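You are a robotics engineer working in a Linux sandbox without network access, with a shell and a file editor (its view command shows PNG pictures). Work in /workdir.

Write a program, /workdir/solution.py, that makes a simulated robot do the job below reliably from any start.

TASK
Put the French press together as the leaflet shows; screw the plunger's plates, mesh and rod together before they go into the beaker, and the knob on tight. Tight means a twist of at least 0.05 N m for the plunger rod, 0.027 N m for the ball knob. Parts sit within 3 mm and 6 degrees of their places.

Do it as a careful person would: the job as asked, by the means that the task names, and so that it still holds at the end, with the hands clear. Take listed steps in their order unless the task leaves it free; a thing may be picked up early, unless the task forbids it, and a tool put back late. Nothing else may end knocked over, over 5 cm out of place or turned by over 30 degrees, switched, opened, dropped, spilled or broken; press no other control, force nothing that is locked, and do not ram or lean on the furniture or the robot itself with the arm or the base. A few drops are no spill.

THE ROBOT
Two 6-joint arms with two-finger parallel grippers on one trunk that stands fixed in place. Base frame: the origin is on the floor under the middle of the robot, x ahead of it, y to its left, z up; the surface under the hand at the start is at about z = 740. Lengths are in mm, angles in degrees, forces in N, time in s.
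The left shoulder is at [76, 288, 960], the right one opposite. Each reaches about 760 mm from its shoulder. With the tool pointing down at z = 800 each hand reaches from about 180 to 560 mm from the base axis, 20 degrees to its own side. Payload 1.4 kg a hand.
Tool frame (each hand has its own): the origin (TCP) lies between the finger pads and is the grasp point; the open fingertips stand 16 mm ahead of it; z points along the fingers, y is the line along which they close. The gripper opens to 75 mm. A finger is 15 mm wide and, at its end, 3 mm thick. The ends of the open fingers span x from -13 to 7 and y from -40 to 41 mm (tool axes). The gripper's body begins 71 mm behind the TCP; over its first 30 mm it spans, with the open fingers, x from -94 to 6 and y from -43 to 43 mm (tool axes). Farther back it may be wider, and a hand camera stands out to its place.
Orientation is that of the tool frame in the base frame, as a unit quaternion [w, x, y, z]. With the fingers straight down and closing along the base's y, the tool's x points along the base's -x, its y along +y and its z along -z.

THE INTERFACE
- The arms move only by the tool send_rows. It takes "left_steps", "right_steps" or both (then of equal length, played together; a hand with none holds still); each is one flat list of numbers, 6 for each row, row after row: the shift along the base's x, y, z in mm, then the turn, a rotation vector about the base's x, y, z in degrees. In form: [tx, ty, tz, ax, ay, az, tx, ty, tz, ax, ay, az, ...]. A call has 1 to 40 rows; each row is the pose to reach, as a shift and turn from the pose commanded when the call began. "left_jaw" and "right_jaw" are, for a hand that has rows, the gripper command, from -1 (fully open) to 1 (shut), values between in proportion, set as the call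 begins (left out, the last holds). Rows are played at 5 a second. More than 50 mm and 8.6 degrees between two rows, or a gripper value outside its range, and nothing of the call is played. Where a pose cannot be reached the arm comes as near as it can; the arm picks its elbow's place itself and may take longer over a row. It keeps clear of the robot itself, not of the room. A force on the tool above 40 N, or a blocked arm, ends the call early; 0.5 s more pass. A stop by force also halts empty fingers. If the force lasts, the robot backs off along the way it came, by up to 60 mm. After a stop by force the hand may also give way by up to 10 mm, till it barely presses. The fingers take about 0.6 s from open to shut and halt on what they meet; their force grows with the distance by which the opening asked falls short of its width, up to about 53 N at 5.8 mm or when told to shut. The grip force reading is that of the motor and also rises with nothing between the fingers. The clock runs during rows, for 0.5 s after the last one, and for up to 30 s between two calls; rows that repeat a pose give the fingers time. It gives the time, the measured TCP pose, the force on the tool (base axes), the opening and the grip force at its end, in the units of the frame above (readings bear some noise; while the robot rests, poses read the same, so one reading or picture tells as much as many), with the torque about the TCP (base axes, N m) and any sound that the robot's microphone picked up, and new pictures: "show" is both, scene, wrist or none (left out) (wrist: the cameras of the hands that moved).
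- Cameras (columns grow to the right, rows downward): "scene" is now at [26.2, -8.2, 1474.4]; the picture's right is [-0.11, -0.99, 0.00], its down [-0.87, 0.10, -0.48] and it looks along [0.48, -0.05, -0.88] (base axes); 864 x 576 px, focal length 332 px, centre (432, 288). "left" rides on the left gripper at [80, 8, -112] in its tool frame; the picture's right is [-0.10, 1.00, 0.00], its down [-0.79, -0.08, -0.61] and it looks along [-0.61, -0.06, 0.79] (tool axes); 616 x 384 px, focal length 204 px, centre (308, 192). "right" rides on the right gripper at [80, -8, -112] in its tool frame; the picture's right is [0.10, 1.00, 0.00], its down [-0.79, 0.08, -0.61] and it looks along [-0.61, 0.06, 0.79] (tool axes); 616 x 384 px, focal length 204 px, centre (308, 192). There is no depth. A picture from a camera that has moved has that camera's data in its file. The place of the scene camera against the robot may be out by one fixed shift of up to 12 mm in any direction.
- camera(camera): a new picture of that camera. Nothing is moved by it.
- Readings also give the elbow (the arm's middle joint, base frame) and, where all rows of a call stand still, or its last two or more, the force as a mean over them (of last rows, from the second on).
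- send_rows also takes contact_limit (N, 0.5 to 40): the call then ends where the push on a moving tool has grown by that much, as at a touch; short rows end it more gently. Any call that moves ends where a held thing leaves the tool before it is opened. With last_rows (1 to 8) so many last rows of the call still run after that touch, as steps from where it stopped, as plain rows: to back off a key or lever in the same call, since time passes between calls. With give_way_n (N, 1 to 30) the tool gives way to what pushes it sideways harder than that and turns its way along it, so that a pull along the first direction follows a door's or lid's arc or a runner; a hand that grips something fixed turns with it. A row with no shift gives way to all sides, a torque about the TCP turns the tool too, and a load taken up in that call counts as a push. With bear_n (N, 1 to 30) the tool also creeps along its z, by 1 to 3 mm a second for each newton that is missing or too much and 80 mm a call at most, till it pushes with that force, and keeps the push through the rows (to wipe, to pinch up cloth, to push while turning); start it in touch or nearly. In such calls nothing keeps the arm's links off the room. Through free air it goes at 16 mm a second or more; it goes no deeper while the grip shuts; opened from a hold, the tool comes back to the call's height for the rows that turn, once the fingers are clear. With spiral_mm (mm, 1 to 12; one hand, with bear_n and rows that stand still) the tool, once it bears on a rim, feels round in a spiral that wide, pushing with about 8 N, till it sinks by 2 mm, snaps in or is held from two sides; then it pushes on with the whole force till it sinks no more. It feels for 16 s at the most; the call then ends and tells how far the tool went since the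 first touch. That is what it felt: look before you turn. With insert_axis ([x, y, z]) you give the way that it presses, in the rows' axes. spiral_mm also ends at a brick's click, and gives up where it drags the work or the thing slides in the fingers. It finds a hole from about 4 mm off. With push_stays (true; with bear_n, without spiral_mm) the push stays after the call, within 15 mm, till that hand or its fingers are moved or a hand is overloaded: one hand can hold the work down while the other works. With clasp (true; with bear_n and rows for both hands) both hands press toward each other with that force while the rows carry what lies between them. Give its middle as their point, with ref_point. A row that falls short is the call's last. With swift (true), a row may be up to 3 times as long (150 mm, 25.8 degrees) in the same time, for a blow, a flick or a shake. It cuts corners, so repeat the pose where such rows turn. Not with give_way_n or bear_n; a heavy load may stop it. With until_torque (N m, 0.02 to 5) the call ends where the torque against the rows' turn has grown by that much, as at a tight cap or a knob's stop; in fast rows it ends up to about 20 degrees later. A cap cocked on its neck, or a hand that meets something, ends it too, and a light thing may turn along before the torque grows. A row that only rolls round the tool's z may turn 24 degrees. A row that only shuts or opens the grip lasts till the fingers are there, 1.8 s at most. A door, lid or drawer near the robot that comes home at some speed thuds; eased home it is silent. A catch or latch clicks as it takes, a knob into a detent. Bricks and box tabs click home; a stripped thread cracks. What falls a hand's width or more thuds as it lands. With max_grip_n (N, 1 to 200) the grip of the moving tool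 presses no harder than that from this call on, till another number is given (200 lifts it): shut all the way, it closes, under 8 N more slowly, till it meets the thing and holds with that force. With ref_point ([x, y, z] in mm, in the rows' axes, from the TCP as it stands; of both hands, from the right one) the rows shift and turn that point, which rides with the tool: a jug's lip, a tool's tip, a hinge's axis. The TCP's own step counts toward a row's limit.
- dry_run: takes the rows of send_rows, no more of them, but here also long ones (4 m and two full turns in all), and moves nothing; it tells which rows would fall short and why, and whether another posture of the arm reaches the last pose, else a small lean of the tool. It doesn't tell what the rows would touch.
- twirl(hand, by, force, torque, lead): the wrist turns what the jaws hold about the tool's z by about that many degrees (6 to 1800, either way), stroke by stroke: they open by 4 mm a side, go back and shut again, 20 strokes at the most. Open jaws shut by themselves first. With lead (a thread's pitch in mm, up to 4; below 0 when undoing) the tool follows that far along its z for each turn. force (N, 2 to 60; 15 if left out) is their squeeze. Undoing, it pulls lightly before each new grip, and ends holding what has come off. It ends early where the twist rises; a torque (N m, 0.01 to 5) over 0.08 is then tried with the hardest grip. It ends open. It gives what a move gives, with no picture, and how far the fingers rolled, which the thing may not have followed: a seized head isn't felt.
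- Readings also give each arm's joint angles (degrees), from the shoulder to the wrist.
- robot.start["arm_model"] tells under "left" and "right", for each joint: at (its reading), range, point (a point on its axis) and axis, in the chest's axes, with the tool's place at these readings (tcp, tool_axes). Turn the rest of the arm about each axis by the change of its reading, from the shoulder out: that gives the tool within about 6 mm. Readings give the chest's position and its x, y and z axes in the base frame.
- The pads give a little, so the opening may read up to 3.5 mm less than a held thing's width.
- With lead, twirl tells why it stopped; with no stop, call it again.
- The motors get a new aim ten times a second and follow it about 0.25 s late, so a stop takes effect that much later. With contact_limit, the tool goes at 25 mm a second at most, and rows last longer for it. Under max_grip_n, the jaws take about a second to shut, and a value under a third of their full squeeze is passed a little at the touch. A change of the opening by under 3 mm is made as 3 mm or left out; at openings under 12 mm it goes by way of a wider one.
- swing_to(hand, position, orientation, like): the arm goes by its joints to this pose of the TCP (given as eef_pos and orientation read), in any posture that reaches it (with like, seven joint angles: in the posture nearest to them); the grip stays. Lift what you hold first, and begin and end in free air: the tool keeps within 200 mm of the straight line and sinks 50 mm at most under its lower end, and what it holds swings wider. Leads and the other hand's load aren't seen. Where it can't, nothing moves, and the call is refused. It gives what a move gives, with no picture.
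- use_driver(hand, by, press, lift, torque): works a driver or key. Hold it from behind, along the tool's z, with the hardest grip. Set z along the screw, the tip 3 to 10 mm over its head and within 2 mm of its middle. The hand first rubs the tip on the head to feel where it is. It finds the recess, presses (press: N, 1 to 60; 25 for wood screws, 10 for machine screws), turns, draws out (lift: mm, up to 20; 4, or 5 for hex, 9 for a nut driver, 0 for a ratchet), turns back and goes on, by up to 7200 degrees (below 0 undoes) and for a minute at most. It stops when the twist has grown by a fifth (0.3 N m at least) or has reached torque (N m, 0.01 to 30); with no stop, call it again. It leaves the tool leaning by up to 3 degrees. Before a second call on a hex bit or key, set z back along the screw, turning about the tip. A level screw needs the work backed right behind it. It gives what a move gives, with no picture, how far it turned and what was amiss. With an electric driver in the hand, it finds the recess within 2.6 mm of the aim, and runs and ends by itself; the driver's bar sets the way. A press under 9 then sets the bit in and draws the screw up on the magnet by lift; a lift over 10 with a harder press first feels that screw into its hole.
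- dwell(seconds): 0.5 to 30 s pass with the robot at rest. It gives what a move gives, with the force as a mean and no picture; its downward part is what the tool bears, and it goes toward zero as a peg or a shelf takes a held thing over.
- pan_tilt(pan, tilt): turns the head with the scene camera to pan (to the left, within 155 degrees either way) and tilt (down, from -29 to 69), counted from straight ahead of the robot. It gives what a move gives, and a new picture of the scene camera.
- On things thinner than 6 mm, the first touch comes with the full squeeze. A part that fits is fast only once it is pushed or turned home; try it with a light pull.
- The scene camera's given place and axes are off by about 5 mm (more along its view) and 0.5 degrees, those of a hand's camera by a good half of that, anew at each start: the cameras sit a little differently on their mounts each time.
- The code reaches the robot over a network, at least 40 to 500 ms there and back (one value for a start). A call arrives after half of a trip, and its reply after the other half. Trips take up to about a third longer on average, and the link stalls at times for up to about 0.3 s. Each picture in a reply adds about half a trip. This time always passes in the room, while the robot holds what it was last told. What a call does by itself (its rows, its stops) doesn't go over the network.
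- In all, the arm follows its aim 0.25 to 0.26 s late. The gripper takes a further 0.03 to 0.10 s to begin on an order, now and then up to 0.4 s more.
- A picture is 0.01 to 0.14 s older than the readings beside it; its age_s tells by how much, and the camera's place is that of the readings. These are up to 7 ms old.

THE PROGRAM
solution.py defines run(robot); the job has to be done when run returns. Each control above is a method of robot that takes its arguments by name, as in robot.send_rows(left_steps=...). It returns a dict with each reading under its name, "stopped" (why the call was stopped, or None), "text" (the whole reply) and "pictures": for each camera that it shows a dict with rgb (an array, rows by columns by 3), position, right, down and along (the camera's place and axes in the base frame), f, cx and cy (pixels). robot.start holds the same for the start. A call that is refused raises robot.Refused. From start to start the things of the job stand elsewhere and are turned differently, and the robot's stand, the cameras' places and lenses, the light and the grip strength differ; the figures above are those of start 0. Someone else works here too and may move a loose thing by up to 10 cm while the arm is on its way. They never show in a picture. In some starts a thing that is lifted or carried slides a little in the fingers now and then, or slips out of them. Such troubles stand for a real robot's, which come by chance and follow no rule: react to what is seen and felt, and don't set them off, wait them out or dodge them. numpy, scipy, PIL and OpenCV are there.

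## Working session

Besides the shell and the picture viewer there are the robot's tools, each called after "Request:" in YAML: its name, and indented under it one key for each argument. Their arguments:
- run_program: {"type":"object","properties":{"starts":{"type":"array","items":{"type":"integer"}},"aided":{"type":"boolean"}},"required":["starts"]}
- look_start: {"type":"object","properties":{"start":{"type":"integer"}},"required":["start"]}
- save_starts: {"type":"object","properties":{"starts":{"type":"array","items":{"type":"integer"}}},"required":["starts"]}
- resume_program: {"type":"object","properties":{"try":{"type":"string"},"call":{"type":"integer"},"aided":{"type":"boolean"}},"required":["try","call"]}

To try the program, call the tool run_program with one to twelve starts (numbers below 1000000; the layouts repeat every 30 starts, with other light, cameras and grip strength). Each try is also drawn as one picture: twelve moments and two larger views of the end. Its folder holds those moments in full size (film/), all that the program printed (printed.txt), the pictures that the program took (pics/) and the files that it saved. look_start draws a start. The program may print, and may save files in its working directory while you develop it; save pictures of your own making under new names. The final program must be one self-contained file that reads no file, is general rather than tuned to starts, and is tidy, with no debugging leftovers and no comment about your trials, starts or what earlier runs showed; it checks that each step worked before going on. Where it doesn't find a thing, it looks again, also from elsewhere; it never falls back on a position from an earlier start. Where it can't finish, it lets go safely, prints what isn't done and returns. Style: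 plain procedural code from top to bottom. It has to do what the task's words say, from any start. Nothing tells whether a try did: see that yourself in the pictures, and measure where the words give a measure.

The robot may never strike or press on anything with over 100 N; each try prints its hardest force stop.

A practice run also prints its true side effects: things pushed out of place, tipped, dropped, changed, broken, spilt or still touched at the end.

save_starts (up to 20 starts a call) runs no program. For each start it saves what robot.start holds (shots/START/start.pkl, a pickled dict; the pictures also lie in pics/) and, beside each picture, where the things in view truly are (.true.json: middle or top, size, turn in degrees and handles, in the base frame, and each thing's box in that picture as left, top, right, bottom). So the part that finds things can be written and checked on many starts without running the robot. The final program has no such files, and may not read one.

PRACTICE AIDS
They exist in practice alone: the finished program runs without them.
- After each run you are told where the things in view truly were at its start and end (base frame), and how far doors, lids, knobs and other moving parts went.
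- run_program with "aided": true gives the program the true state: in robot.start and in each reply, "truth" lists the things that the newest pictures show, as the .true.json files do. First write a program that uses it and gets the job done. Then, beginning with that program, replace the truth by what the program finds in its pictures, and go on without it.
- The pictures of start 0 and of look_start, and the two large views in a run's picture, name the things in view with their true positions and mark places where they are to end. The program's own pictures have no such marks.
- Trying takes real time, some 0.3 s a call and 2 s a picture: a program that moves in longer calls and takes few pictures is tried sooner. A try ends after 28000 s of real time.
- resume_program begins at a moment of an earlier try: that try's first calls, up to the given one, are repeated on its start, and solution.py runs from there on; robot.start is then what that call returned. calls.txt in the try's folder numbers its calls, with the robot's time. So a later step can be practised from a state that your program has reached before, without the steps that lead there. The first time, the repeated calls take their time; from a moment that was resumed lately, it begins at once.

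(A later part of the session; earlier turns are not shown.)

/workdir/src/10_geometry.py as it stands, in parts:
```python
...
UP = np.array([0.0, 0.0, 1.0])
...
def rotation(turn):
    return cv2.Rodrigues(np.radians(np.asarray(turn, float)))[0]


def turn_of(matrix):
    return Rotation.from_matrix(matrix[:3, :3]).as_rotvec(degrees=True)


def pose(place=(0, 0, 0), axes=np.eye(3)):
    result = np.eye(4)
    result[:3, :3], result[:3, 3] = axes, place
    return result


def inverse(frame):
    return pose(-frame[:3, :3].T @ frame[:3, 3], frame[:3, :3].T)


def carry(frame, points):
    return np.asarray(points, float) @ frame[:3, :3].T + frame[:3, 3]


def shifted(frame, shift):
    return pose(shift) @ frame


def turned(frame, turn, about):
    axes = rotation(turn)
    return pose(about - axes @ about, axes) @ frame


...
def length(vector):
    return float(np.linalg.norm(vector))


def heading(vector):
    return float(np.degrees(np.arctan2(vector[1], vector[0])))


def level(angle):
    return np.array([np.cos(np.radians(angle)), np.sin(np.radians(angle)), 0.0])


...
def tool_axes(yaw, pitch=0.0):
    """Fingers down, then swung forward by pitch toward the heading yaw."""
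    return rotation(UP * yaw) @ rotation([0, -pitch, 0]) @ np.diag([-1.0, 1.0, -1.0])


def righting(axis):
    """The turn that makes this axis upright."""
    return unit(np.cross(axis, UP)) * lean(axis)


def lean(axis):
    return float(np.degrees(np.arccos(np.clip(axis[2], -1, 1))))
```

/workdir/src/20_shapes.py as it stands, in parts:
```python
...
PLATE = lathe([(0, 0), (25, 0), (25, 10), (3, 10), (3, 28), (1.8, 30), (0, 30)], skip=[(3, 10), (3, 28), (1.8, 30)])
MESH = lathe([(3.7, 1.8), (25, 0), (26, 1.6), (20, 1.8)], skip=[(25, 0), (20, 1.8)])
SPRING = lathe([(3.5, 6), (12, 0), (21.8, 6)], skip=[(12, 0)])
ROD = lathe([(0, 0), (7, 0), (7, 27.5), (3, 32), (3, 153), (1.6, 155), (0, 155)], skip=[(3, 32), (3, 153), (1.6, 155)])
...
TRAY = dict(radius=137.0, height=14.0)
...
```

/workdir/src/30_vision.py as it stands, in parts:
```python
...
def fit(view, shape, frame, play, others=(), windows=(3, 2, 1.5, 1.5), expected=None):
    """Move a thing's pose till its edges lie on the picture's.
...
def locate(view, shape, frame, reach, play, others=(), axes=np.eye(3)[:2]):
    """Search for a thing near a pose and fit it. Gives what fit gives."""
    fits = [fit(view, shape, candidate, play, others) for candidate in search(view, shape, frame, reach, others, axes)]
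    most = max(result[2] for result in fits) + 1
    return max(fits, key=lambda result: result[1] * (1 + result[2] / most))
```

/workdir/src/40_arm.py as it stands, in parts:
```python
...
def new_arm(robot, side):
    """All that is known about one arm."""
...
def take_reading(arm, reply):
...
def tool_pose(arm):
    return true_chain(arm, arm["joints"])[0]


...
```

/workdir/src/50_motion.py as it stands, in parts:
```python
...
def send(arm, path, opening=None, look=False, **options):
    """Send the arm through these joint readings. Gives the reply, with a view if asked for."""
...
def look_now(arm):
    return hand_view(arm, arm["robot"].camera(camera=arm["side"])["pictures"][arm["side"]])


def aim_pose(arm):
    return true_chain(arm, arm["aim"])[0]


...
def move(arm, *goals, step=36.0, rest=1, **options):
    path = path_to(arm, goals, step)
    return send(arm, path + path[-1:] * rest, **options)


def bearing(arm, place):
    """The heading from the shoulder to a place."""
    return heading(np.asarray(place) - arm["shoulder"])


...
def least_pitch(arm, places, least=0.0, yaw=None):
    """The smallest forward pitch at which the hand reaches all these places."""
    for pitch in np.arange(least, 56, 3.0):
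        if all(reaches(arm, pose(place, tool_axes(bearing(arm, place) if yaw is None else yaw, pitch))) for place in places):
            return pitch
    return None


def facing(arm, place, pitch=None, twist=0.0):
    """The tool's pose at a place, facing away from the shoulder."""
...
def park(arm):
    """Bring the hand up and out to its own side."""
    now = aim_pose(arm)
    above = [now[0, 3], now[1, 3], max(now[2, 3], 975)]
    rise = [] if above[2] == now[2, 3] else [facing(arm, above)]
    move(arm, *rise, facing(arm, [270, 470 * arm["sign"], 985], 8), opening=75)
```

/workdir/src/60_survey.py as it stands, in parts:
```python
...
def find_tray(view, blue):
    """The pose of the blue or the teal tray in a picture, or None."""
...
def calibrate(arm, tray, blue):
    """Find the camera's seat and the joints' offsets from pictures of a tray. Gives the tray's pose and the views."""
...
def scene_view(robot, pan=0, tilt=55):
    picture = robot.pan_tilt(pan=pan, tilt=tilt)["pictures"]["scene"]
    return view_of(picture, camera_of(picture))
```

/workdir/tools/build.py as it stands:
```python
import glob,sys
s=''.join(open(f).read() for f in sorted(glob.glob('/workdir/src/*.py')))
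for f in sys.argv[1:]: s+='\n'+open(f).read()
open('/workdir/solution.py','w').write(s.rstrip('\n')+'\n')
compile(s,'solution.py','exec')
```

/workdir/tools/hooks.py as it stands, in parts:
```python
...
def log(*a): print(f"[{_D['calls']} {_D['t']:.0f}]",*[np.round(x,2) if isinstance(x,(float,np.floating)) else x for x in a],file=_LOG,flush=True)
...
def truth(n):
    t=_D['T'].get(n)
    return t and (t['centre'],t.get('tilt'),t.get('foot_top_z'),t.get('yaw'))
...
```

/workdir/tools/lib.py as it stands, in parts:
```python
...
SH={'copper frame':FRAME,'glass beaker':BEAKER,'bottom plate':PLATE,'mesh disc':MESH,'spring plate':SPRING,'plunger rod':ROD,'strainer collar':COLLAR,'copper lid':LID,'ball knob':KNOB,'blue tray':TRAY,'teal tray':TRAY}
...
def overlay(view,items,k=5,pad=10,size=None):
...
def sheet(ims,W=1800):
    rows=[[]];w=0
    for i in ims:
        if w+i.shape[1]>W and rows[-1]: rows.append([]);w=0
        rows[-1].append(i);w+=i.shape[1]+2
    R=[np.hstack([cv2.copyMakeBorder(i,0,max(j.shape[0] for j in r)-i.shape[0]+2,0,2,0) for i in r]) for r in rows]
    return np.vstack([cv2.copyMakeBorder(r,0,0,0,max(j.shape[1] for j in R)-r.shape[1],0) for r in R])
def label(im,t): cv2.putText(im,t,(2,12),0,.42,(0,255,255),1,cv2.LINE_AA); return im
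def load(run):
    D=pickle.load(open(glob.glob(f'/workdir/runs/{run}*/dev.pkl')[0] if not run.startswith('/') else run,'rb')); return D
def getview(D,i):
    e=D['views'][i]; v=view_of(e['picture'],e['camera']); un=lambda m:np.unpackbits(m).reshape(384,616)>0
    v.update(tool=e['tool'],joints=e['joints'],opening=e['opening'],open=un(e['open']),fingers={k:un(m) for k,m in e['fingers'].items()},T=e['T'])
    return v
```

```bash
cd /workdir; cat > src/70_skills.py <<'E'


# ---------------------------------------------------------------- taking, aiming and setting down

STANDING = [20, 20, 1.0, 0.05, 0.05, 0.01]
IN_HAND = [2, 2, 1.0, 0.5, 0.5, 0.01]


def new_part(name, shape, grip, depth, width, squeeze):
    """A part is gripped at this height over its foot, depth beyond the TCP, where it is this wide."""
    return dict(name=name, shape=shape, grip=grip, depth=depth, width=width, squeeze=squeeze, pose=None, in_hand=None)


def spot(part, height):
    return carry(part["pose"], UP * height)


def bodies(parts):
    return [(part["shape"], part["pose"]) for part in parts]


def see_standing(view, part, reach, others=()):
    """Renew a standing part's pose from a view. Tells how well it matched."""
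    part["pose"], match, count = locate(view, part["shape"], part["pose"], reach, STANDING, bodies(others))
    return match


def see_held(view, part, others=()):
    """Renew a held part's pose from a view. Tells how well it matched."""
    part["pose"], match, count = fit(view, part["shape"], view["tool"] @ part["in_hand"], IN_HAND, bodies(others), (4, 3, 2, 1.5, 1.5))
    part["in_hand"] = inverse(view["tool"]) @ part["pose"]
    return match


def grip_pose(part, axes):
    return pose(spot(part, part["grip"]) - axes @ [-2, 0, part["depth"]], axes)


def steer(arm, point, target, near=0.6, tries=4, **options):
    """Nudge till this point of the tool is at target by the readings. Gives what is left."""
    for _ in range(tries):
        miss = target - carry(tool_pose(arm), point)
        if length(miss * [1, 1, 0.5]) < near:
            break
        move(arm, shifted(aim_pose(arm), miss), **options)
    return target - carry(tool_pose(arm), point)


def take(arm, part, axes):
    """Look at a part from close by, grip it and see how it lies in the hand."""
    view = move(arm, shifted(grip_pose(part, axes), UP * 60), opening=75, look=True, rest=2)["view"]
    see_standing(view, part, 14)
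    view = move(arm, shifted(grip_pose(part, axes), UP * 18), look=True, rest=2)["view"]
    see_standing(view, part, 4)
    goal = grip_pose(part, axes)
    move(arm, shifted(aim_pose(arm), goal[:3, 3] - tool_pose(arm)[:3, 3]), step=10)
    steer(arm, np.zeros(3), goal[:3, 3], 1.0)
    see_standing(look_now(arm), part, 3)
    part["in_hand"] = inverse(tool_pose(arm)) @ part["pose"]
    view = send(arm, [arm["aim"]] * 3, opening=0, max_grip_n=part["squeeze"], look=True)["view"]
    see_held(view, part)


def align(arm, load, tip, base, mouth, gap, others=(), near=0.6):
    """Bring the point of the load at height tip to gap above the point of base at height mouth."""
    for _ in range(5):
        view = look_now(arm)
        see_held(view, load, [base, *others])
        see_standing(view, base, 4, [load, *others])
        target = spot(base, mouth) + UP * gap
        if length((target - spot(load, tip)) * [1, 1, 0.4]) < near:
            return True
        steer(arm, carry(load["in_hand"], UP * tip), target, near * 0.8)
    return False
E
cat >> tools/hooks.py <<'E'
def _seen(fn,held):
    def f(view,part,*a,**k):
        before=part['pose'][:3,3].copy(); m=fn(view,part,*a,**k)
        if 'id' in view: _D['views'][view['id']]['fits'].append((part['name'],part['pose'].copy()))
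        log('  v%s'%view.get('id'),'held' if held else 'stand',part['name'],part['pose'][:3,3],'m',m,*(('inhand',part['in_hand'][:3,3],'ax',part['in_hand'][:3,2]*57.3,'lean',lean(part['pose'][:3,2])) if held else ()),'|',truth(part['name']))
        return m
    return f
see_standing=_seen(see_standing,False); see_held=_seen(see_held,True)
def tplace(n):
    t=_D['T'][n]; c=np.array([*t['centre'][:2],t['foot_top_z'][0]],float)
    if n=='copper frame': c-=21*level(t['yaw'])
    return pose(c)
E
cat > exp/e2.py <<'E'
def run(robot):
    left,right=new_arm(robot,'left'),new_arm(robot,'right')
    park(left); park(right)
    v=scene_view(robot)
    tray=find_tray(v,True); arm=left
    tray,views=calibrate(arm,tray,True); log('cal',tray[:3,3],heading(tray[:2,0]),arm['offsets'],arm['mount'][:3,3],len(views))
    off=np.r_[(tray[:3,3]-_D['T']['blue tray']['centre'])[:2],0]
    plate=new_part('bottom plate',PLATE,5,10,50,20); mesh=new_part('mesh disc',MESH,1,9,52,15)
    spring=new_part('spring plate',SPRING,3,10,52,15); rod=new_part('plunger rod',ROD,125,0,6,200)
    for p in (plate,mesh,spring,rod): p['pose']=shifted(tplace(p['name']),off)
    for part,seat in ((mesh,10),(spring,12)):
        yaw=bearing(arm,spot(plate,0)); pitch=least_pitch(arm,[spot(part,80)],yaw=yaw); axes=tool_axes(yaw,pitch); log('pitch',pitch)
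        take(arm,part,axes); log('opening',arm['opening'],_D['last']['left_grasp_force'])
        view=move(arm,shifted(aim_pose(arm),UP*45),step=12,look=True)['view']; see_held(view,part)
        goal=shifted(aim_pose(arm),spot(plate,30+25)-spot(part,0))
        view=move(arm,goal,look=True)['view']; see_held(view,part); see_standing(view,plate,12,[part])
        move(arm,shifted(aim_pose(arm),spot(plate,30+6)-spot(part,0)),step=10)
        log('align',align(arm,part,0,plate,30,4))
        tip=part['in_hand'][:3,3]
        for h in (31,28,24,seat+8,seat+5):
            e=steer(arm,tip,spot(plate,h),0.6,2 if h>26 else 1); log('h',h,e,arm['force'])
        view=look_now(arm); see_held(view,part,[plate]); see_standing(view,plate,3,[part])
        send(arm,[arm['aim']]*2,opening=66)
        view=move(arm,shifted(aim_pose(arm),UP*50),step=12,look=True)['view']
        part['pose']=shifted(plate['pose'],UP*seat); see_standing(view,part,3,[plate]); see_standing(view,plate,3,[part])
    axes=tool_axes(bearing(arm,spot(plate,0)),0)
    move(arm,facing(arm,spot(plate,200)))
    take(arm,rod,axes); log('opening',arm['opening'],_D['last']['left_grasp_force'])
    view=move(arm,shifted(aim_pose(arm),UP*50),step=12,look=True)['view']; see_held(view,rod)
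    goal=turned(aim_pose(arm),righting(rod['pose'][:3,2]),spot(rod,0))
    view=move(arm,shifted(goal,spot(plate,30+15)-spot(rod,0)),look=True)['view']; see_held(view,rod); see_standing(view,spring,4,[rod])
    log('align',align(arm,rod,0,spring,18,4))
    tip=rod['in_hand'][:3,3]
    for h in (19,16.5,14,12):
        e=steer(arm,tip,spot(spring,h),0.6,2 if h>15 else 1); log('h',h,e,arm['force'])
    view=look_now(arm); see_held(view,rod); see_standing(view,spring,3,[rod])
    r=robot.twirl(hand='left',by=720,force=20,torque=0.06,lead=1.5); take_reading(arm,r); arm['aim']=arm['joints']; log(r['text'])
    view=look_now(arm); see_standing(view,rod,4); see_standing(view,spring,3,[rod])
E
python3 tools/build.py exp/e2.py tools/hooks.py
```

```text
(no output)
```

Request:
run_program:
  starts: [25]
  aided: true

```text
start 25: the program ran to its end; ended at 178 s after 93 calls; force stops 0; side effects: none; picture: runs/009_start25/film.png
truly, at the start (base frame, mm): copper frame middle [427.0, -74.0, 789.0], turned 151.0 degrees; glass beaker middle [463.0, -334.0, 806.0], turned -90.0 degrees; bottom plate middle [355.0, 240.0, 759.0], turned -90.0 degrees; mesh disc middle [445.0, 240.0, 757.0], turned -90.0 degrees; spring plate middle [445.0, 150.0, 759.0], turned -90.0 degrees; strainer collar middle [463.0, -238.0, 756.0], turned -90.0 degrees; copper lid middle [367.0, -334.0, 757.0], turned -90.0 degrees; plunger rod middle [355.0, 150.0, 821.0], turned -90.0 degrees; ball knob middle [367.0, -238.0, 757.0], turned -90.0 degrees; teal tray middle [415.0, -286.0, 747.0], turned -90.0 degrees; blue tray middle [400.0, 195.0, 752.0], turned -90.0 degrees; leaflet middle [646.0, -67.0, 873.0], turned -92.0 degrees
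truly, at the end (base frame, mm): copper frame middle [427.0, -74.0, 789.0], turned 151.0 degrees; glass beaker middle [463.0, -334.0, 806.0], turned -90.0 degrees; bottom plate middle [358.0, 240.0, 759.0], turned -90.0 degrees; mesh disc middle [332.0, 243.0, 754.0], turned -52.0 degrees; spring plate middle [327.0, 245.0, 757.0], turned -70.0 degrees; strainer collar middle [463.0, -238.0, 756.0], turned -90.0 degrees; copper lid middle [367.0, -334.0, 757.0], turned -90.0 degrees; plunger rod middle [334.0, 290.0, 757.0], turned -55.0 degrees; ball knob middle [367.0, -238.0, 757.0], turned -90.0 degrees; blue tray middle [399.0, 195.0, 752.0], turned -90.0 degrees; red napkin middle [361.0, -626.0, 756.0], its own corners [[326.0, -599.0, 741.0], [373.0, -547.0, 752.0], [459.0, -594.0, 766.0], [299.0, -721.0, 741.0]], 32% lying open; teal tray middle [415.0, -286.0, 747.0], turned -90.0 degrees; leaflet middle [646.0, -67.0, 873.0], turned -92.0 degrees
```

```bash
cd /workdir; cut -c1-260 runs/009_start25/log.txt
```

```text
[6 17] cal [408.24 197.17 740.  ] 89.59 [ 0.86 -4.6   4.47 -5.4   1.34 -0.52] [ 0.16 -1.21 -1.77] 3
[6 17] pitch 0.0
[7 20]   v6 stand mesh disc [461.34 236.47 756.09] m 0.79 | ([445.0, 240.0, 757.0], 0, [756.0, 758.0], -90.0)
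[8 22]   v7 stand mesh disc [464.2  236.78 755.91] m 0.75 | ([445.0, 240.0, 757.0], 0, [756.0, 758.0], -90.0)
[14 29]   v8 stand mesh disc [464.61 236.77 756.33] m 0.69 | ([445.0, 240.0, 757.0], 0, [756.0, 758.0], -90.0)
[15 33]   v9 held mesh disc [465.5  235.4  756.17] m 0.68 inhand [-1.54 -0.66 14.46] ax [ -0.49   0.11 -57.3 ] lean 0.15 | ([445.0, 239.0, 757.0], 0, [756.0, 758.0], -90.0)
[15 33] opening 49.2 14.4
[16 35]   v10 held mesh disc [461.05 236.79 768.12] m 0.81 inhand [-1.5  -0.56 14.67] ax [ -0.58   0.08 -57.3 ] lean 1.15 | ([441.0, 240.0, 769.0], 1, [767.0, 770.0], -90.0)
[17 37]   v11 held mesh disc [365.47 241.5  804.56] m 0.77 inhand [-0.9  -0.29 14.3 ] ax [ -0.46   0.1  -57.3 ] lean 0.48 | ([351.0, 243.0, 810.0], 1, [808.0, 811.0], -90.0)
[17 37]   v11 stand bottom plate [364.65 238.96 744.04] m 0.66 | ([355.0, 240.0, 759.0], 0, [744.0, 774.0], -90.0)
[19 39]   v12 held mesh disc [365.24 239.8  782.84] m 0.73 inhand [-0.76 -0.21 14.08] ax [ -0.41   0.09 -57.3 ] lean 0.15 | ([350.0, 241.0, 788.0], 0, [786.0, 789.0], -90.0)
[19 39]   v12 stand bottom plate [365.7  239.95 744.19] m 0.66 | ([355.0, 240.0, 759.0], 0, [744.0, 774.0], -90.0)
[21 41]   v13 held mesh disc [366.01 239.9  778.96] m 0.79 inhand [-0.72 -0.15 13.97] ax [ -0.41   0.09 -57.3 ] lean 0.05 | ([351.0, 241.0, 783.0], 0, [782.0, 784.0], -90.0)
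[21 41]   v13 stand bottom plate [365.88 240.   744.23] m 0.6 | ([355.0, 240.0, 759.0], 0, [744.0, 774.0], -90.0)
[21 41] align True
[22 43] h 31 [-0.12 -0.11  0.71] [-0.2  0.1  1.5]
[23 44] h 28 [-0.14  0.31 -0.25] [0.1 0.3 0.1]
[24 46] h 24 [-0.59  0.44 -2.45] [1.5 0.5 2.9]
[25 47] h 18 [-0.65  0.76 -7.34] [-0.7 -0.1  6.3]
[26 49]    >> send_rows stopped in row 2 (left hand): the held thing left the tool; the commanded pose is now the measured one ['stopped in row 2 (left hand): the held thing left the tool; the commanded pose is now the measured one']
[26 49] h 15 [-2.26 -0.97 -4.59] [ 1.9 -1.2 -0.2]
[27 49]   v14 held mesh disc [368.13 239.   763.5 ] m 0.34 inhand [-0.13 -0.57 14.05] ax [ -0.39   0.09 -57.3 ] lean 0.62 | ([336.0, 244.0, 761.0], 41, [737.0, 784.0], -72.0)
[27 49]   v14 stand bottom plate [362.71 242.4  744.31] m 0.42 | ([355.0, 240.0, 759.0], 0, [744.0, 774.0], -90.0)
[29 53]   v15 stand mesh disc [364.71 241.24 754.05] m 0.63 | ([334.0, 243.0, 760.0], 38, [738.0, 782.0], -72.0)
[29 53]   v15 stand bottom plate [360.95 242.78 744.27] m 0.49 | ([355.0, 240.0, 759.0], 0, [744.0, 774.0], -90.0)
[29 53] pitch 0.0
[30 56]   v16 stand spring plate [460.91 148.25 756.12] m 0.53 | ([445.0, 150.0, 759.0], 0, [756.0, 762.0], -90.0)
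[31 58]   v17 stand spring plate [457.71 151.04 756.21] m 0.45 | ([445.0, 150.0, 759.0], 0, [756.0, 762.0], -90.0)
[37 65]   v18 stand spring plate [456.92 153.18 756.12] m 0.44 | ([445.0, 150.0, 759.0], 0, [756.0, 762.0], -90.0)
[38 68]   v19 held spring plate [457.91 151.16 756.34] m 0.43 inhand [-0.91  1.03 14.86] ax [ -0.97  -0.08 -57.29] lean 0.34 | ([445.0, 151.0, 759.0], 0, [756.0, 762.0], -89.0)
[38 68] opening 49.8 15.0
[39 71]   v20 held spring plate [451.26 152.4  781.66] m 0.47 inhand [-1.56  0.64 14.86] ax [ -1.    -0.09 -57.29] lean 1.17 | ([438.0, 153.0, 784.0], 2, [780.0, 788.0], -89.0)
[40 73]   v21 held spring plate [364.07 240.32 802.45] m 0.45 inhand [-1.43  0.91 14.96] ax [ -1.06  -0.11 -57.29] lean 0.89 | ([355.0, 237.0, 810.0], 1, [806.0, 814.0], -89.0)
[40 73]   v21 stand bottom plate [348.15 243.78 744.45] m 0.61 | ([354.0, 241.0, 759.0], 0, [744.0, 774.0], -90.0)
[42 75]   v22 held spring plate [347.75 243.73 782.45] m 0.47 inhand [-1.47  0.88 15.09] ax [ -1.12  -0.13 -57.29] lean 0.95 | ([339.0, 241.0, 790.0], 1, [787.0, 794.0], -89.0)
[42 75]   v22 stand bottom plate [346.59 244.06 744.47] m 0.63 | ([354.0, 241.0, 759.0], 0, [744.0, 774.0], -90.0)
[45 78]   v23 held spring plate [346.68 244.3  778.67] m 0.51 inhand [-1.55  0.8  15.19] ax [ -1.17  -0.13 -57.29] lean 0.63 | ([338.0, 242.0, 787.0], 1, [783.0, 790.0], -89.0)
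[45 78]   v23 stand bottom plate [346.43 244.14 744.34] m 0.64 | ([354.0, 241.0, 759.0], 0, [744.0, 774.0], -90.0)
[45 78] align True
[47 81] h 31 [ 0.57 -0.35  0.83] [-0.1 -0.1  0.2]
[49 84] h 28 [ 1.32 -0.27  0.07] [-1.   0.2  0.7]
[50 85] h 24 [ 0.98 -0.05 -1.73] [-2.3  0.1  1.9]
[51 86] h 20 [ 0.58 -0.05 -4.07] [-2.5  0.7  3.8]
[52 88] h 17 [ 0.51 -0.15 -6.25] [-3.3 -0.2  9.2]
[53 88]   v24 held spring plate [346.34 243.89 767.61] m 0.55 inhand [-2.06  0.28 15.06] ax [ -1.17  -0.12 -57.29] lean 1.42 | ([337.0, 242.0, 776.0], 9, [769.0, 783.0], -88.0)
[53 88]   v24 stand bottom plate [345.34 243.58 744.36] m 0.6 | ([355.0, 241.0, 759.0], 0, [744.0, 774.0], -90.0)
[55 92]   v25 stand spring plate [343.05 242.18 756.25] m 0.55 | ([327.0, 243.0, 757.0], 22, [743.0, 770.0], -89.0)
[55 92]   v25 stand bottom plate [343.8  242.19 744.41] m 0.57 | ([358.0, 240.0, 759.0], 0, [744.0, 774.0], -90.0)
[57 96]   v26 stand plunger rod [366.18 152.15 744.02] m 0.76 | ([354.0, 150.0, 821.0], 0, [744.0, 899.0], -90.0)
[58 98]   v27 stand plunger rod [362.92 154.5  744.04] m 0.57 | ([354.0, 150.0, 821.0], 0, [744.0, 899.0], -90.0)
[60 100]   v28 stand plunger rod [359.76 155.61 744.08] m 0.55 | ([354.0, 150.0, 821.0], 0, [744.0, 899.0], -90.0)
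[61 102]   v29 held plunger rod [360.19 156.32 742.94] m 0.54 inhand [  2.05   0.96 124.6 ] ax [ -0.69  -0.16 -57.3 ] lean 0.23 | ([355.0, 151.0, 822.0], 0, [744.0, 899.0], -90.0)
[61 102] opening 4.8 57.3
[62 105]   v30 held plunger rod [356.63 156.43 786.87] m 0.74 inhand [  2.57   0.41 124.6 ] ax [ -0.74  -0.12 -57.3 ] lean 1.06 | ([355.0, 151.0, 866.0], 1, [788.0, 944.0], -90.0)
[63 107]   v31 held plunger rod [348.76 241.52 792.92] m 0.71 inhand [  1.71   0.38 124.55] ax [ -0.75  -0.21 -57.29] lean 0.25 | ([344.0, 239.0, 874.0], 1, [797.0, 952.0], -90.0)
[63 107]   v31 stand spring plate [343.09 241.89 756.24] m 0.6 | ([327.0, 243.0, 757.0], 22, [743.0, 770.0], -89.0)
[64 107]   v32 held plunger rod [348.79 241.52 792.83] m 0.69 inhand [  1.64   0.35 124.63] ax [ -0.72  -0.2  -57.3 ] lean 0.27 | ([344.0, 239.0, 874.0], 1, [797.0, 952.0], -90.0)
[64 107]   v32 stand spring plate [343.35 242.48 756.23] m 0.63 | ([327.0, 243.0, 757.0], 22, [743.0, 770.0], -89.0)
[68 111]   v33 held plunger rod [344.03 242.31 778.73] m 0.64 inhand [  1.51   0.26 124.64] ax [ -0.74  -0.17 -57.29] lean 0.4 | ([339.0, 240.0, 860.0], 1, [782.0, 938.0], -90.0)
[68 111]   v33 stand spring plate [343.36 241.96 756.27] m 0.65 | ([327.0, 243.0, 757.0], 22, [743.0, 770.0], -89.0)
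[70 113]   v34 held plunger rod [343.84 242.13 778.64] m 0.6 inhand [  1.66   0.35 124.66] ax [ -0.77  -0.2  -57.29] lean 0.39 | ([339.0, 240.0, 860.0], 1, [783.0, 938.0], -90.0)
[70 113]   v34 stand spring plate [339.04 240.04 756.27] m 0.64 | ([327.0, 243.0, 757.0], 22, [743.0, 770.0], -89.0)
[75 119]   v35 held plunger rod [337.87 239.94 778.41] m 0.69 inhand [  1.86   0.32 124.6 ] ax [ -0.86  -0.24 -57.29] lean 0.14 | ([334.0, 238.0, 860.0], 1, [783.0, 938.0], -90.0)
[75 119]   v35 stand spring plate [334.04 244.16 756.32] m 0.79 | ([327.0, 243.0, 757.0], 22, [743.0, 770.0], -89.0)
[80 125]   v36 held plunger rod [333.4  244.89 777.82] m 0.54 inhand [  1.71   0.41 124.59] ax [ -0.88  -0.32 -57.29] lean 0.26 | ([329.0, 242.0, 860.0], 1, [782.0, 937.0], -90.0)
[80 125]   v36 stand spring plate [334.45 245.51 756.37] m 0.83 | ([327.0, 243.0, 757.0], 22, [743.0, 770.0], -89.0)
[84 131] align False
[86 133] h 19 [ 1.55 -0.59  0.91] [ 0.3  0.1 -0.4]
[88 136] h 16.5 [-0.17 -0.16  0.15] [ 1.4  0.  -0.4]
[89 137] h 14 [ 0.12  0.36 -0.47] [0.5 0.2 0.1]
[90 138] h 12 [-1.14  0.29 -0.48] [0.1 0.5 0.8]
[91 138]   v37 held plunger rod [335.62 245.87 768.59] m 0.54 inhand [  1.76   0.71 124.83] ax [ -0.67  -0.35 -57.3 ] lean 0.89 | ([330.0, 243.0, 851.0], 1, [773.0, 928.0], -90.0)
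[91 138]   v37 stand spring plate [334.14 244.81 756.45] m 0.75 | ([327.0, 243.0, 757.0], 22, [743.0, 770.0], -89.0)
[92 178]    >> twirl the grip shut on nothing ['fingers rolled: 101.0', 'strokes: 3', 'stopped: the grip shut on nothing']
[92 178] t: 177.7
left_eef_pos: [325.3, 239.8, 884.8]
left_orientation: [-0.012, 0.93, 0.365, -0.047]
left_contact_force: [0.1, 0.2, -0.2]
left_mean force: [-0.54, 0.36, -0.07]
left_moment: [-0.03, -0.01, -0.01]
left_opening: 0.0
left_grasp_force: 43.8
left_joint angles: [19.5, 3.8, 0.0, 122.3, 58.9, 87.6, -117.7]
left_elbow: [95.9, 287.0, 1223.1]
right_eef_pos: [265.9, -465.8, 982.3]
right_orientation: [0.061, 0.335, 0.94, -0.025]
right_contact_force: [0.0, -0.4, -0.2]
right_mean force: [0.08, 0.18, -0.03]
right_moment: [0.03, 0.03, 0.02]
right_opening: 75.0
right_grasp_force: 0.0
right_joint angles: [-38.6, 0.9, 0.0, 102.3, 69.3, 90.5, 0.6]
right_elbow: [79.0, -315.0, 1224.1]
chest position: [-0.2, 0.1, 959.9]
chest axes: [[1.0, 0.0, 0.0], [0.0, 1.0, 0.0], [0.0, 0.0, 1.0]]
head pan, tilt: [0.0, 55.0]
fingers rolled: 101.0
strokes: 3
stopped: the grip shut on nothing
[93 178]   v38 stand plunger rod [337.04 248.85 768.6 ] m 0.38 | ([334.0, 290.0, 757.0], 94, [743.0, 772.0], -55.0)
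[93 178]   v38 stand spring plate [334.26 249.25 756.46] m 0.69 | ([327.0, 245.0, 757.0], 21, [741.0, 772.0], -70.0)
```

```bash
cd /workdir; cat > tools/show.py <<'E'
exec(open('/workdir/tools/lib.py').read())
D=load(sys.argv[1]); size=int(sys.argv[2]); ims=[]
for a in sys.argv[3:]:
    raw=a.endswith('r'); i=int(a.rstrip('r')); v=getview(D,i); fits=dict(D['views'][i]['fits'])
    if raw or not fits:
        im=np.ascontiguousarray(np.asarray(D['views'][i]['picture']['rgb'])[::-1,::-1,::-1]); im=cv2.resize(im,None,fx=size/400,fy=size/400,interpolation=cv2.INTER_CUBIC)
    else:
        it=[(SH[n],p) for n,p in fits.items()]
        im=overlay(v,[(s,p,[o for o in it if o[1] is not p]) for s,p in it],size=size,pad=14)
    ims.append(label(im,a))
cv2.imwrite('/workdir/view/a.png',sheet(ims))
E
python3 tools/show.py 009_start25 580 6 7 8 9 11 13
```

```text
(no output)
```

View /workdir/view/a.png

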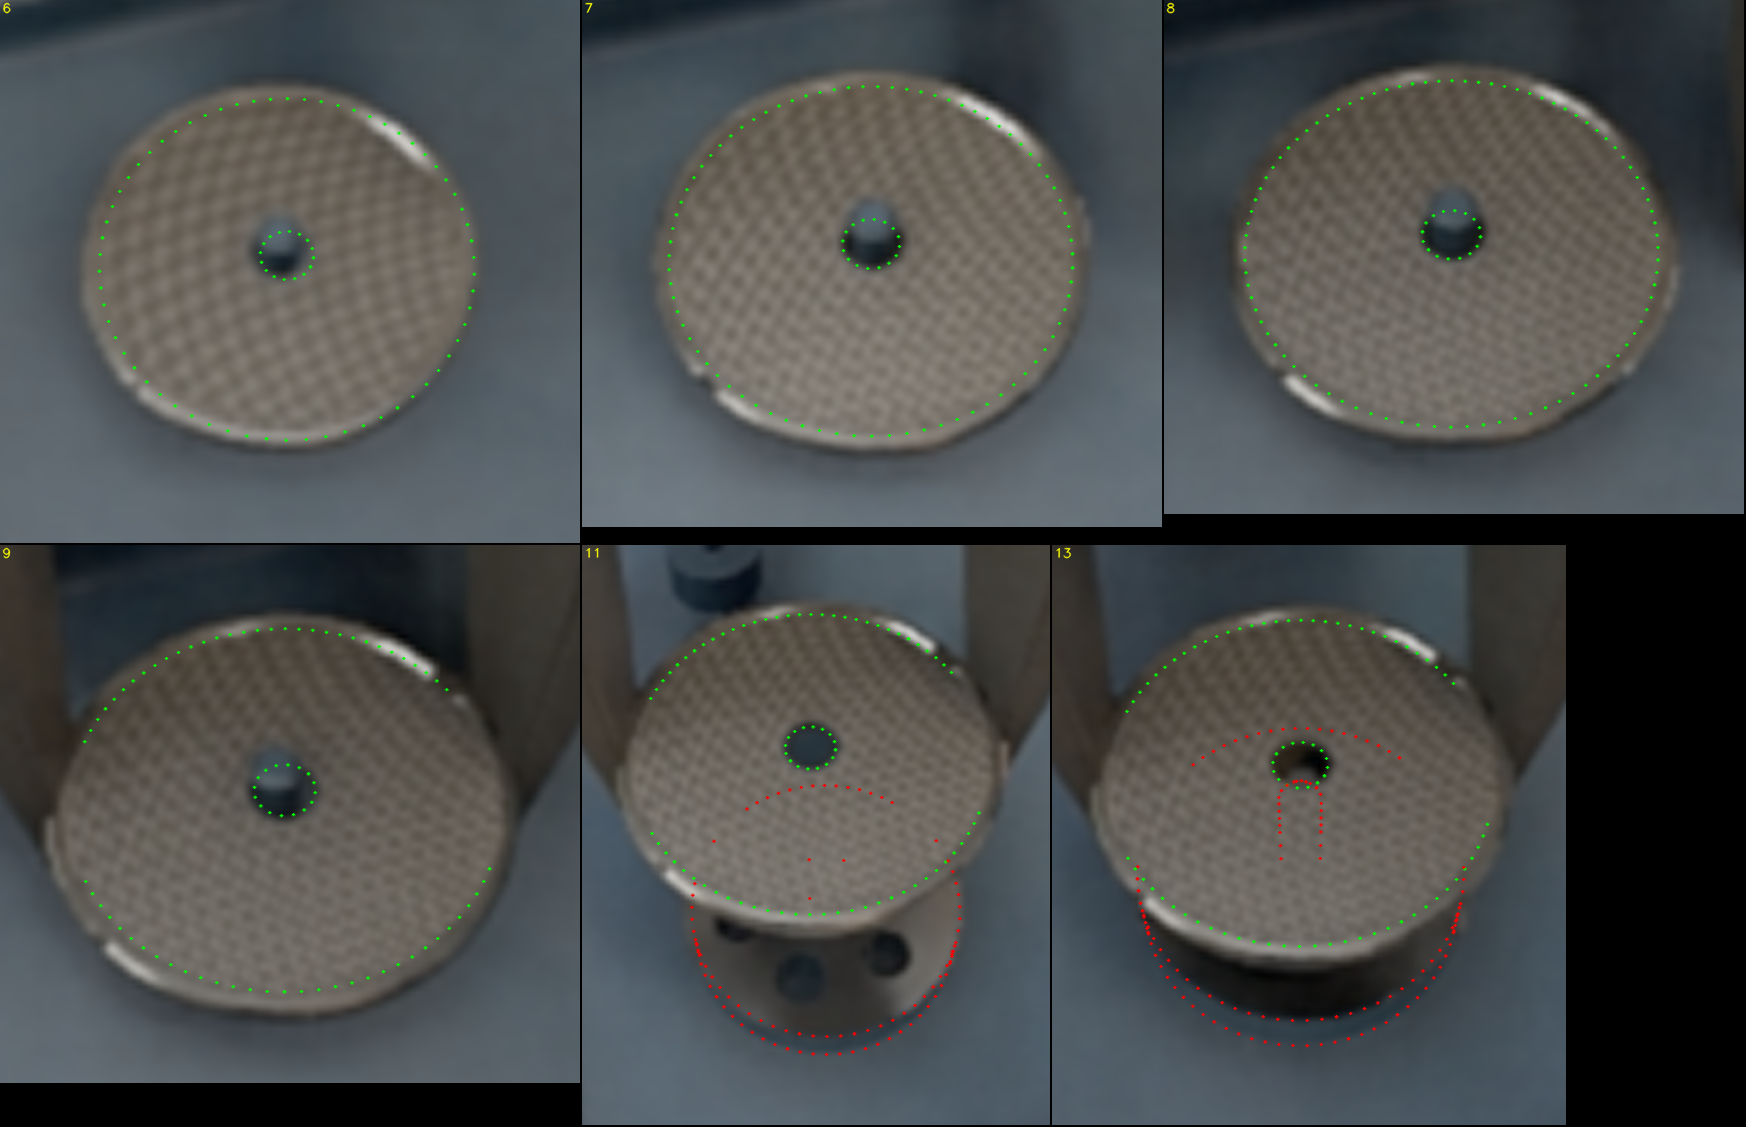

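```bash
cd /workdir; cat > /tmp/t1.py <<'E'
exec(open('/workdir/tools/lib.py').read())
D=load('009_start25'); tray=pose([408.24,197.17,740],rotation(UP*89.59)); ims=[]
for i in range(len(D['views'])):
    v=getview(D,i)
    f,m,n=fit(v,TRAY,tray,[30,30,30,3,3,3],windows=(14,12,8,5,3,2,1.5))
    tcp=carry(tray@inverse(f),v['tool'][:3,3])-v['tool'][:3,3]
    print(i,v['tool'][:3,3],v['joints'],'dTCP',tcp,'rot',turn_of(tray@inverse(f)),round(m,2),n)
    if i in(6,9,13,28): ims.append(overlay(v,[(TRAY,f)],size=880))
cv2.imwrite('view/a.png',sheet(ims))
E
python3 /tmp/t1.py
```

```text
0 [299.92 223.37 947.47] [ 17.98   5.67 106.5   68.59  90.27  -0.48] dTCP [ -6.12 -25.21   7.68] rot [ 5.65 -5.3  -1.66] 0.7 167
1 [299.92 223.37 947.47] [ 17.98   5.67 106.5   68.59  90.27  -0.48] dTCP [ -4.1  -23.96   6.19] rot [ 5.64 -5.21 -1.71] 0.7 166
2 [306.25 167.23 960.37] [23.19 13.78 95.11 76.91 88.6  29.52] dTCP [-2.59 -0.96 -1.42] rot [-0.35  0.13 -0.87] 1.0 157
3 [306.25 167.23 960.37] [23.19 13.78 95.11 76.91 88.6  29.52] dTCP [-2.59 -0.96 -1.42] rot [-0.35  0.13 -0.87] 1.0 157
4 [340.11 281.18 959.88] [  7.36  14.5   94.27  77.32  88.69 -28.62] dTCP [ 1.77  2.45 -1.18] rot [-0.2   0.33  0.96] 1.0 155
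5 [340.11 281.18 959.88] [  7.36  14.5   94.27  77.32  88.69 -28.62] dTCP [ 1.77  2.45 -1.18] rot [-0.2   0.33  0.96] 1.0 155
6 [449.88 242.09 828.7 ] [ 7.82 47.14 76.18 62.43 88.53 -1.72] dTCP [-3.26  3.16 -9.81] rot [-0.19  0.04  0.05] 0.98 104
7 [459.36 237.98 787.12] [ 8.14 52.91 75.84 56.82 88.54 -1.28] dTCP [-13.38   1.11  -0.34] rot [-0.12  0.32  0.12] 0.95 97
8 [462.43 237.31 770.46] [ 8.24 55.06 75.9  54.33 88.73 -1.21] dTCP [-14.22   0.81  -0.68] rot [-0.06  0.26  0.13] 0.95 87
9 [464.02 236.32 770.62] [ 8.35 55.4  75.21 54.68 88.77 -1.12] dTCP [-14.39   0.81  -0.93] rot [-0.13  0.25  0.18] 0.93 89
10 [459.82 237.56 782.81] [ 8.29 54.1  74.8  57.33 88.81 -1.13] dTCP [ 0.86 -7.14  7.53] rot [5.14 0.23 0.04] 0.83 88
11 [364.64 241.93 818.86] [ 10.03  31.53 104.91  49.34  88.77   0.47] dTCP [ 0.18  2.12 -5.56] rot [ 0.04 -0.02  0.04] 0.99 117
12 [364.47 240.14 796.91] [ 10.31  34.04 106.83  44.58  88.77   0.8 ] dTCP [-0.35  1.99 -5.67] rot [ 0.07 -0.09  0.05] 0.98 99
13 [365.25 240.17 792.92] [ 10.27  34.61 106.99  43.75  88.75   0.78] dTCP [-0.54  1.77 -5.99] rot [ 0.11 -0.09  0.04] 0.98 99
14 [367.87 239.57 777.55] [ 10.37  36.67 107.81  40.19  88.89   0.77] dTCP [-0.91  2.06 -6.55] rot [-0.05  0.03  0.12] 0.98 104
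15 [367.15 240.65 825.12] [ 10.14  30.64 104.48  49.88  88.81   0.84] dTCP [ 0.    0.97 -5.68] rot [-0.1  -0.12 -0.12] 0.99 130
16 [455.09 153.46 829.9 ] [18.6  52.78 65.68 66.71 88.61  9.18] dTCP [ -4.     2.09 -10.68] rot [ 0.08 -0.04  0.02] 0.96 100
17 [462.58 149.43 791.62] [18.75 57.64 65.68 61.65 88.6   9.33] dTCP [ -4.76   2.78 -11.22] rot [0.14 0.09 0.09] 1.0 86
18 [456.26 151.55 771.16] [18.82 57.82 70.31 56.64 88.73  9.34] dTCP [  3.98  -3.76 -16.25] rot [ 4.43 -0.01  0.02] 0.72 79
19 [456.49 150.41 771.18] [18.97 57.48 70.87 55.96 88.79  9.39] dTCP [ 9.19  4.33 -9.17] rot [-1.2   0.02  0.01] 0.85 83
20 [449.65 152.06 796.52] [19.01 54.98 69.69 61.17 88.65  9.42] dTCP [ -3.84   2.37 -10.86] rot [ 0.05 -0.    0.01] 0.95 91
21 [362.44 239.68 817.4 ] [ 10.42  31.2  105.77  48.59  88.73   0.97] dTCP [-0.12 -0.05 -5.31] rot [ 0.03 -0.02 -0.21] 0.99 112
22 [346.08 243.13 797.53] [ 10.4   30.8  111.97  42.76  88.73   0.86] dTCP [-0.54  0.16 -4.87] rot [ 0.19 -0.17 -0.13] 0.98 90
23 [344.86 243.82 793.84] [ 10.33  30.78 113.    41.37  88.73   0.79] dTCP [-0.32  0.17 -5.18] rot [ 0.06 -0.17 -0.22] 0.98 89
24 [344.32 243.97 782.69] [ 10.33  32.96 112.91  40.06  88.72   0.72] dTCP [-0.75  0.45 -5.48] rot [ 0.01 -0.   -0.19] 0.98 86
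25 [346.62 243.11 815.9 ] [ 10.35  28.69 110.16  46.99  88.61   0.7 ] dTCP [ 0.34  0.72 -4.44] rot [ 0.16 -0.14 -0.05] 1.0 85
26 [359.65 153.02 929.35] [23.56 27.71 83.73 74.22 88.54 13.27] dTCP [-0.49 -1.2  -5.21] rot [ 0.09 -0.11 -0.  ] 1.0 165
27 [365.93 151.58 889.48] [23.36 30.37 89.   65.78 88.54 13.21] dTCP [-1.23 -2.16 -5.86] rot [ 0.05 -0.13 -0.16] 1.0 163
28 [360.98 154.49 868.96] [23.27 30.63 93.51 61.08 88.55 13.1 ] dTCP [-1.56 -2.14 -5.99] rot [ 0.02 -0.16 -0.26] 1.0 161
29 [361.12 155.7  867.56] [23.06 30.73 93.71 60.86 88.5  12.93] dTCP [-1.67 -2.26 -6.15] rot [ 0.07 -0.21 -0.25] 1.0 143
30 [359.7  155.28 911.46] [23.29 28.65 86.58 70.94 88.62 12.91] dTCP [-0.1  -1.71 -5.37] rot [-0.07 -0.3   0.01] 0.99 150
31 [348.31 241.56 917.49] [10.54 19.19 97.93 67.79 88.5   0.5 ] dTCP [ 0.69  0.03 -2.4 ] rot [ 0.17  0.05 -0.12] 1.0 142
32 [348.3  241.59 917.47] [10.54 19.2  97.93 67.8  88.51  0.51] dTCP [ 0.64 -0.03 -2.38] rot [ 0.17  0.02 -0.13] 1.0 142
33 [343.08 242.57 903.38] [ 10.57  18.72 101.82  64.22  88.5    0.37] dTCP [ 0.51  0.64 -2.62] rot [ 0.05 -0.07 -0.1 ] 1.0 140
34 [343.   242.28 903.31] [ 10.63  18.7  101.86  64.19  88.5    0.38] dTCP [ 0.64  0.66 -2.37] rot [ 0.14 -0.05 -0.05] 1.0 140
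35 [337.61 240.02 903.02] [ 11.21  17.89 102.99  64.05  88.5    0.91] dTCP [ 0.86  0.66 -1.82] rot [ 0.26 -0.03  0.08] 1.0 141
36 [332.78 244.92 902.42] [ 10.52  16.67 104.65  63.53  88.5    0.35] dTCP [ 0.44 -0.64 -1.45] rot [ 0.27  0.02 -0.16] 1.0 139
37 [333.99 245.77 893.43] [ 10.35  17.06 106.23  61.08  88.51   0.07] dTCP [ 0.21 -0.01 -1.87] rot [ 0.24 -0.06 -0.03] 1.0 139
38 [331.72 238.21 889.49] [  19.36    3.67  122.51   58.7    87.67 -117.93] dTCP [ 2.99 -3.14  1.16] rot [-0.17  0.19 -0.1 ] 0.98 129
```

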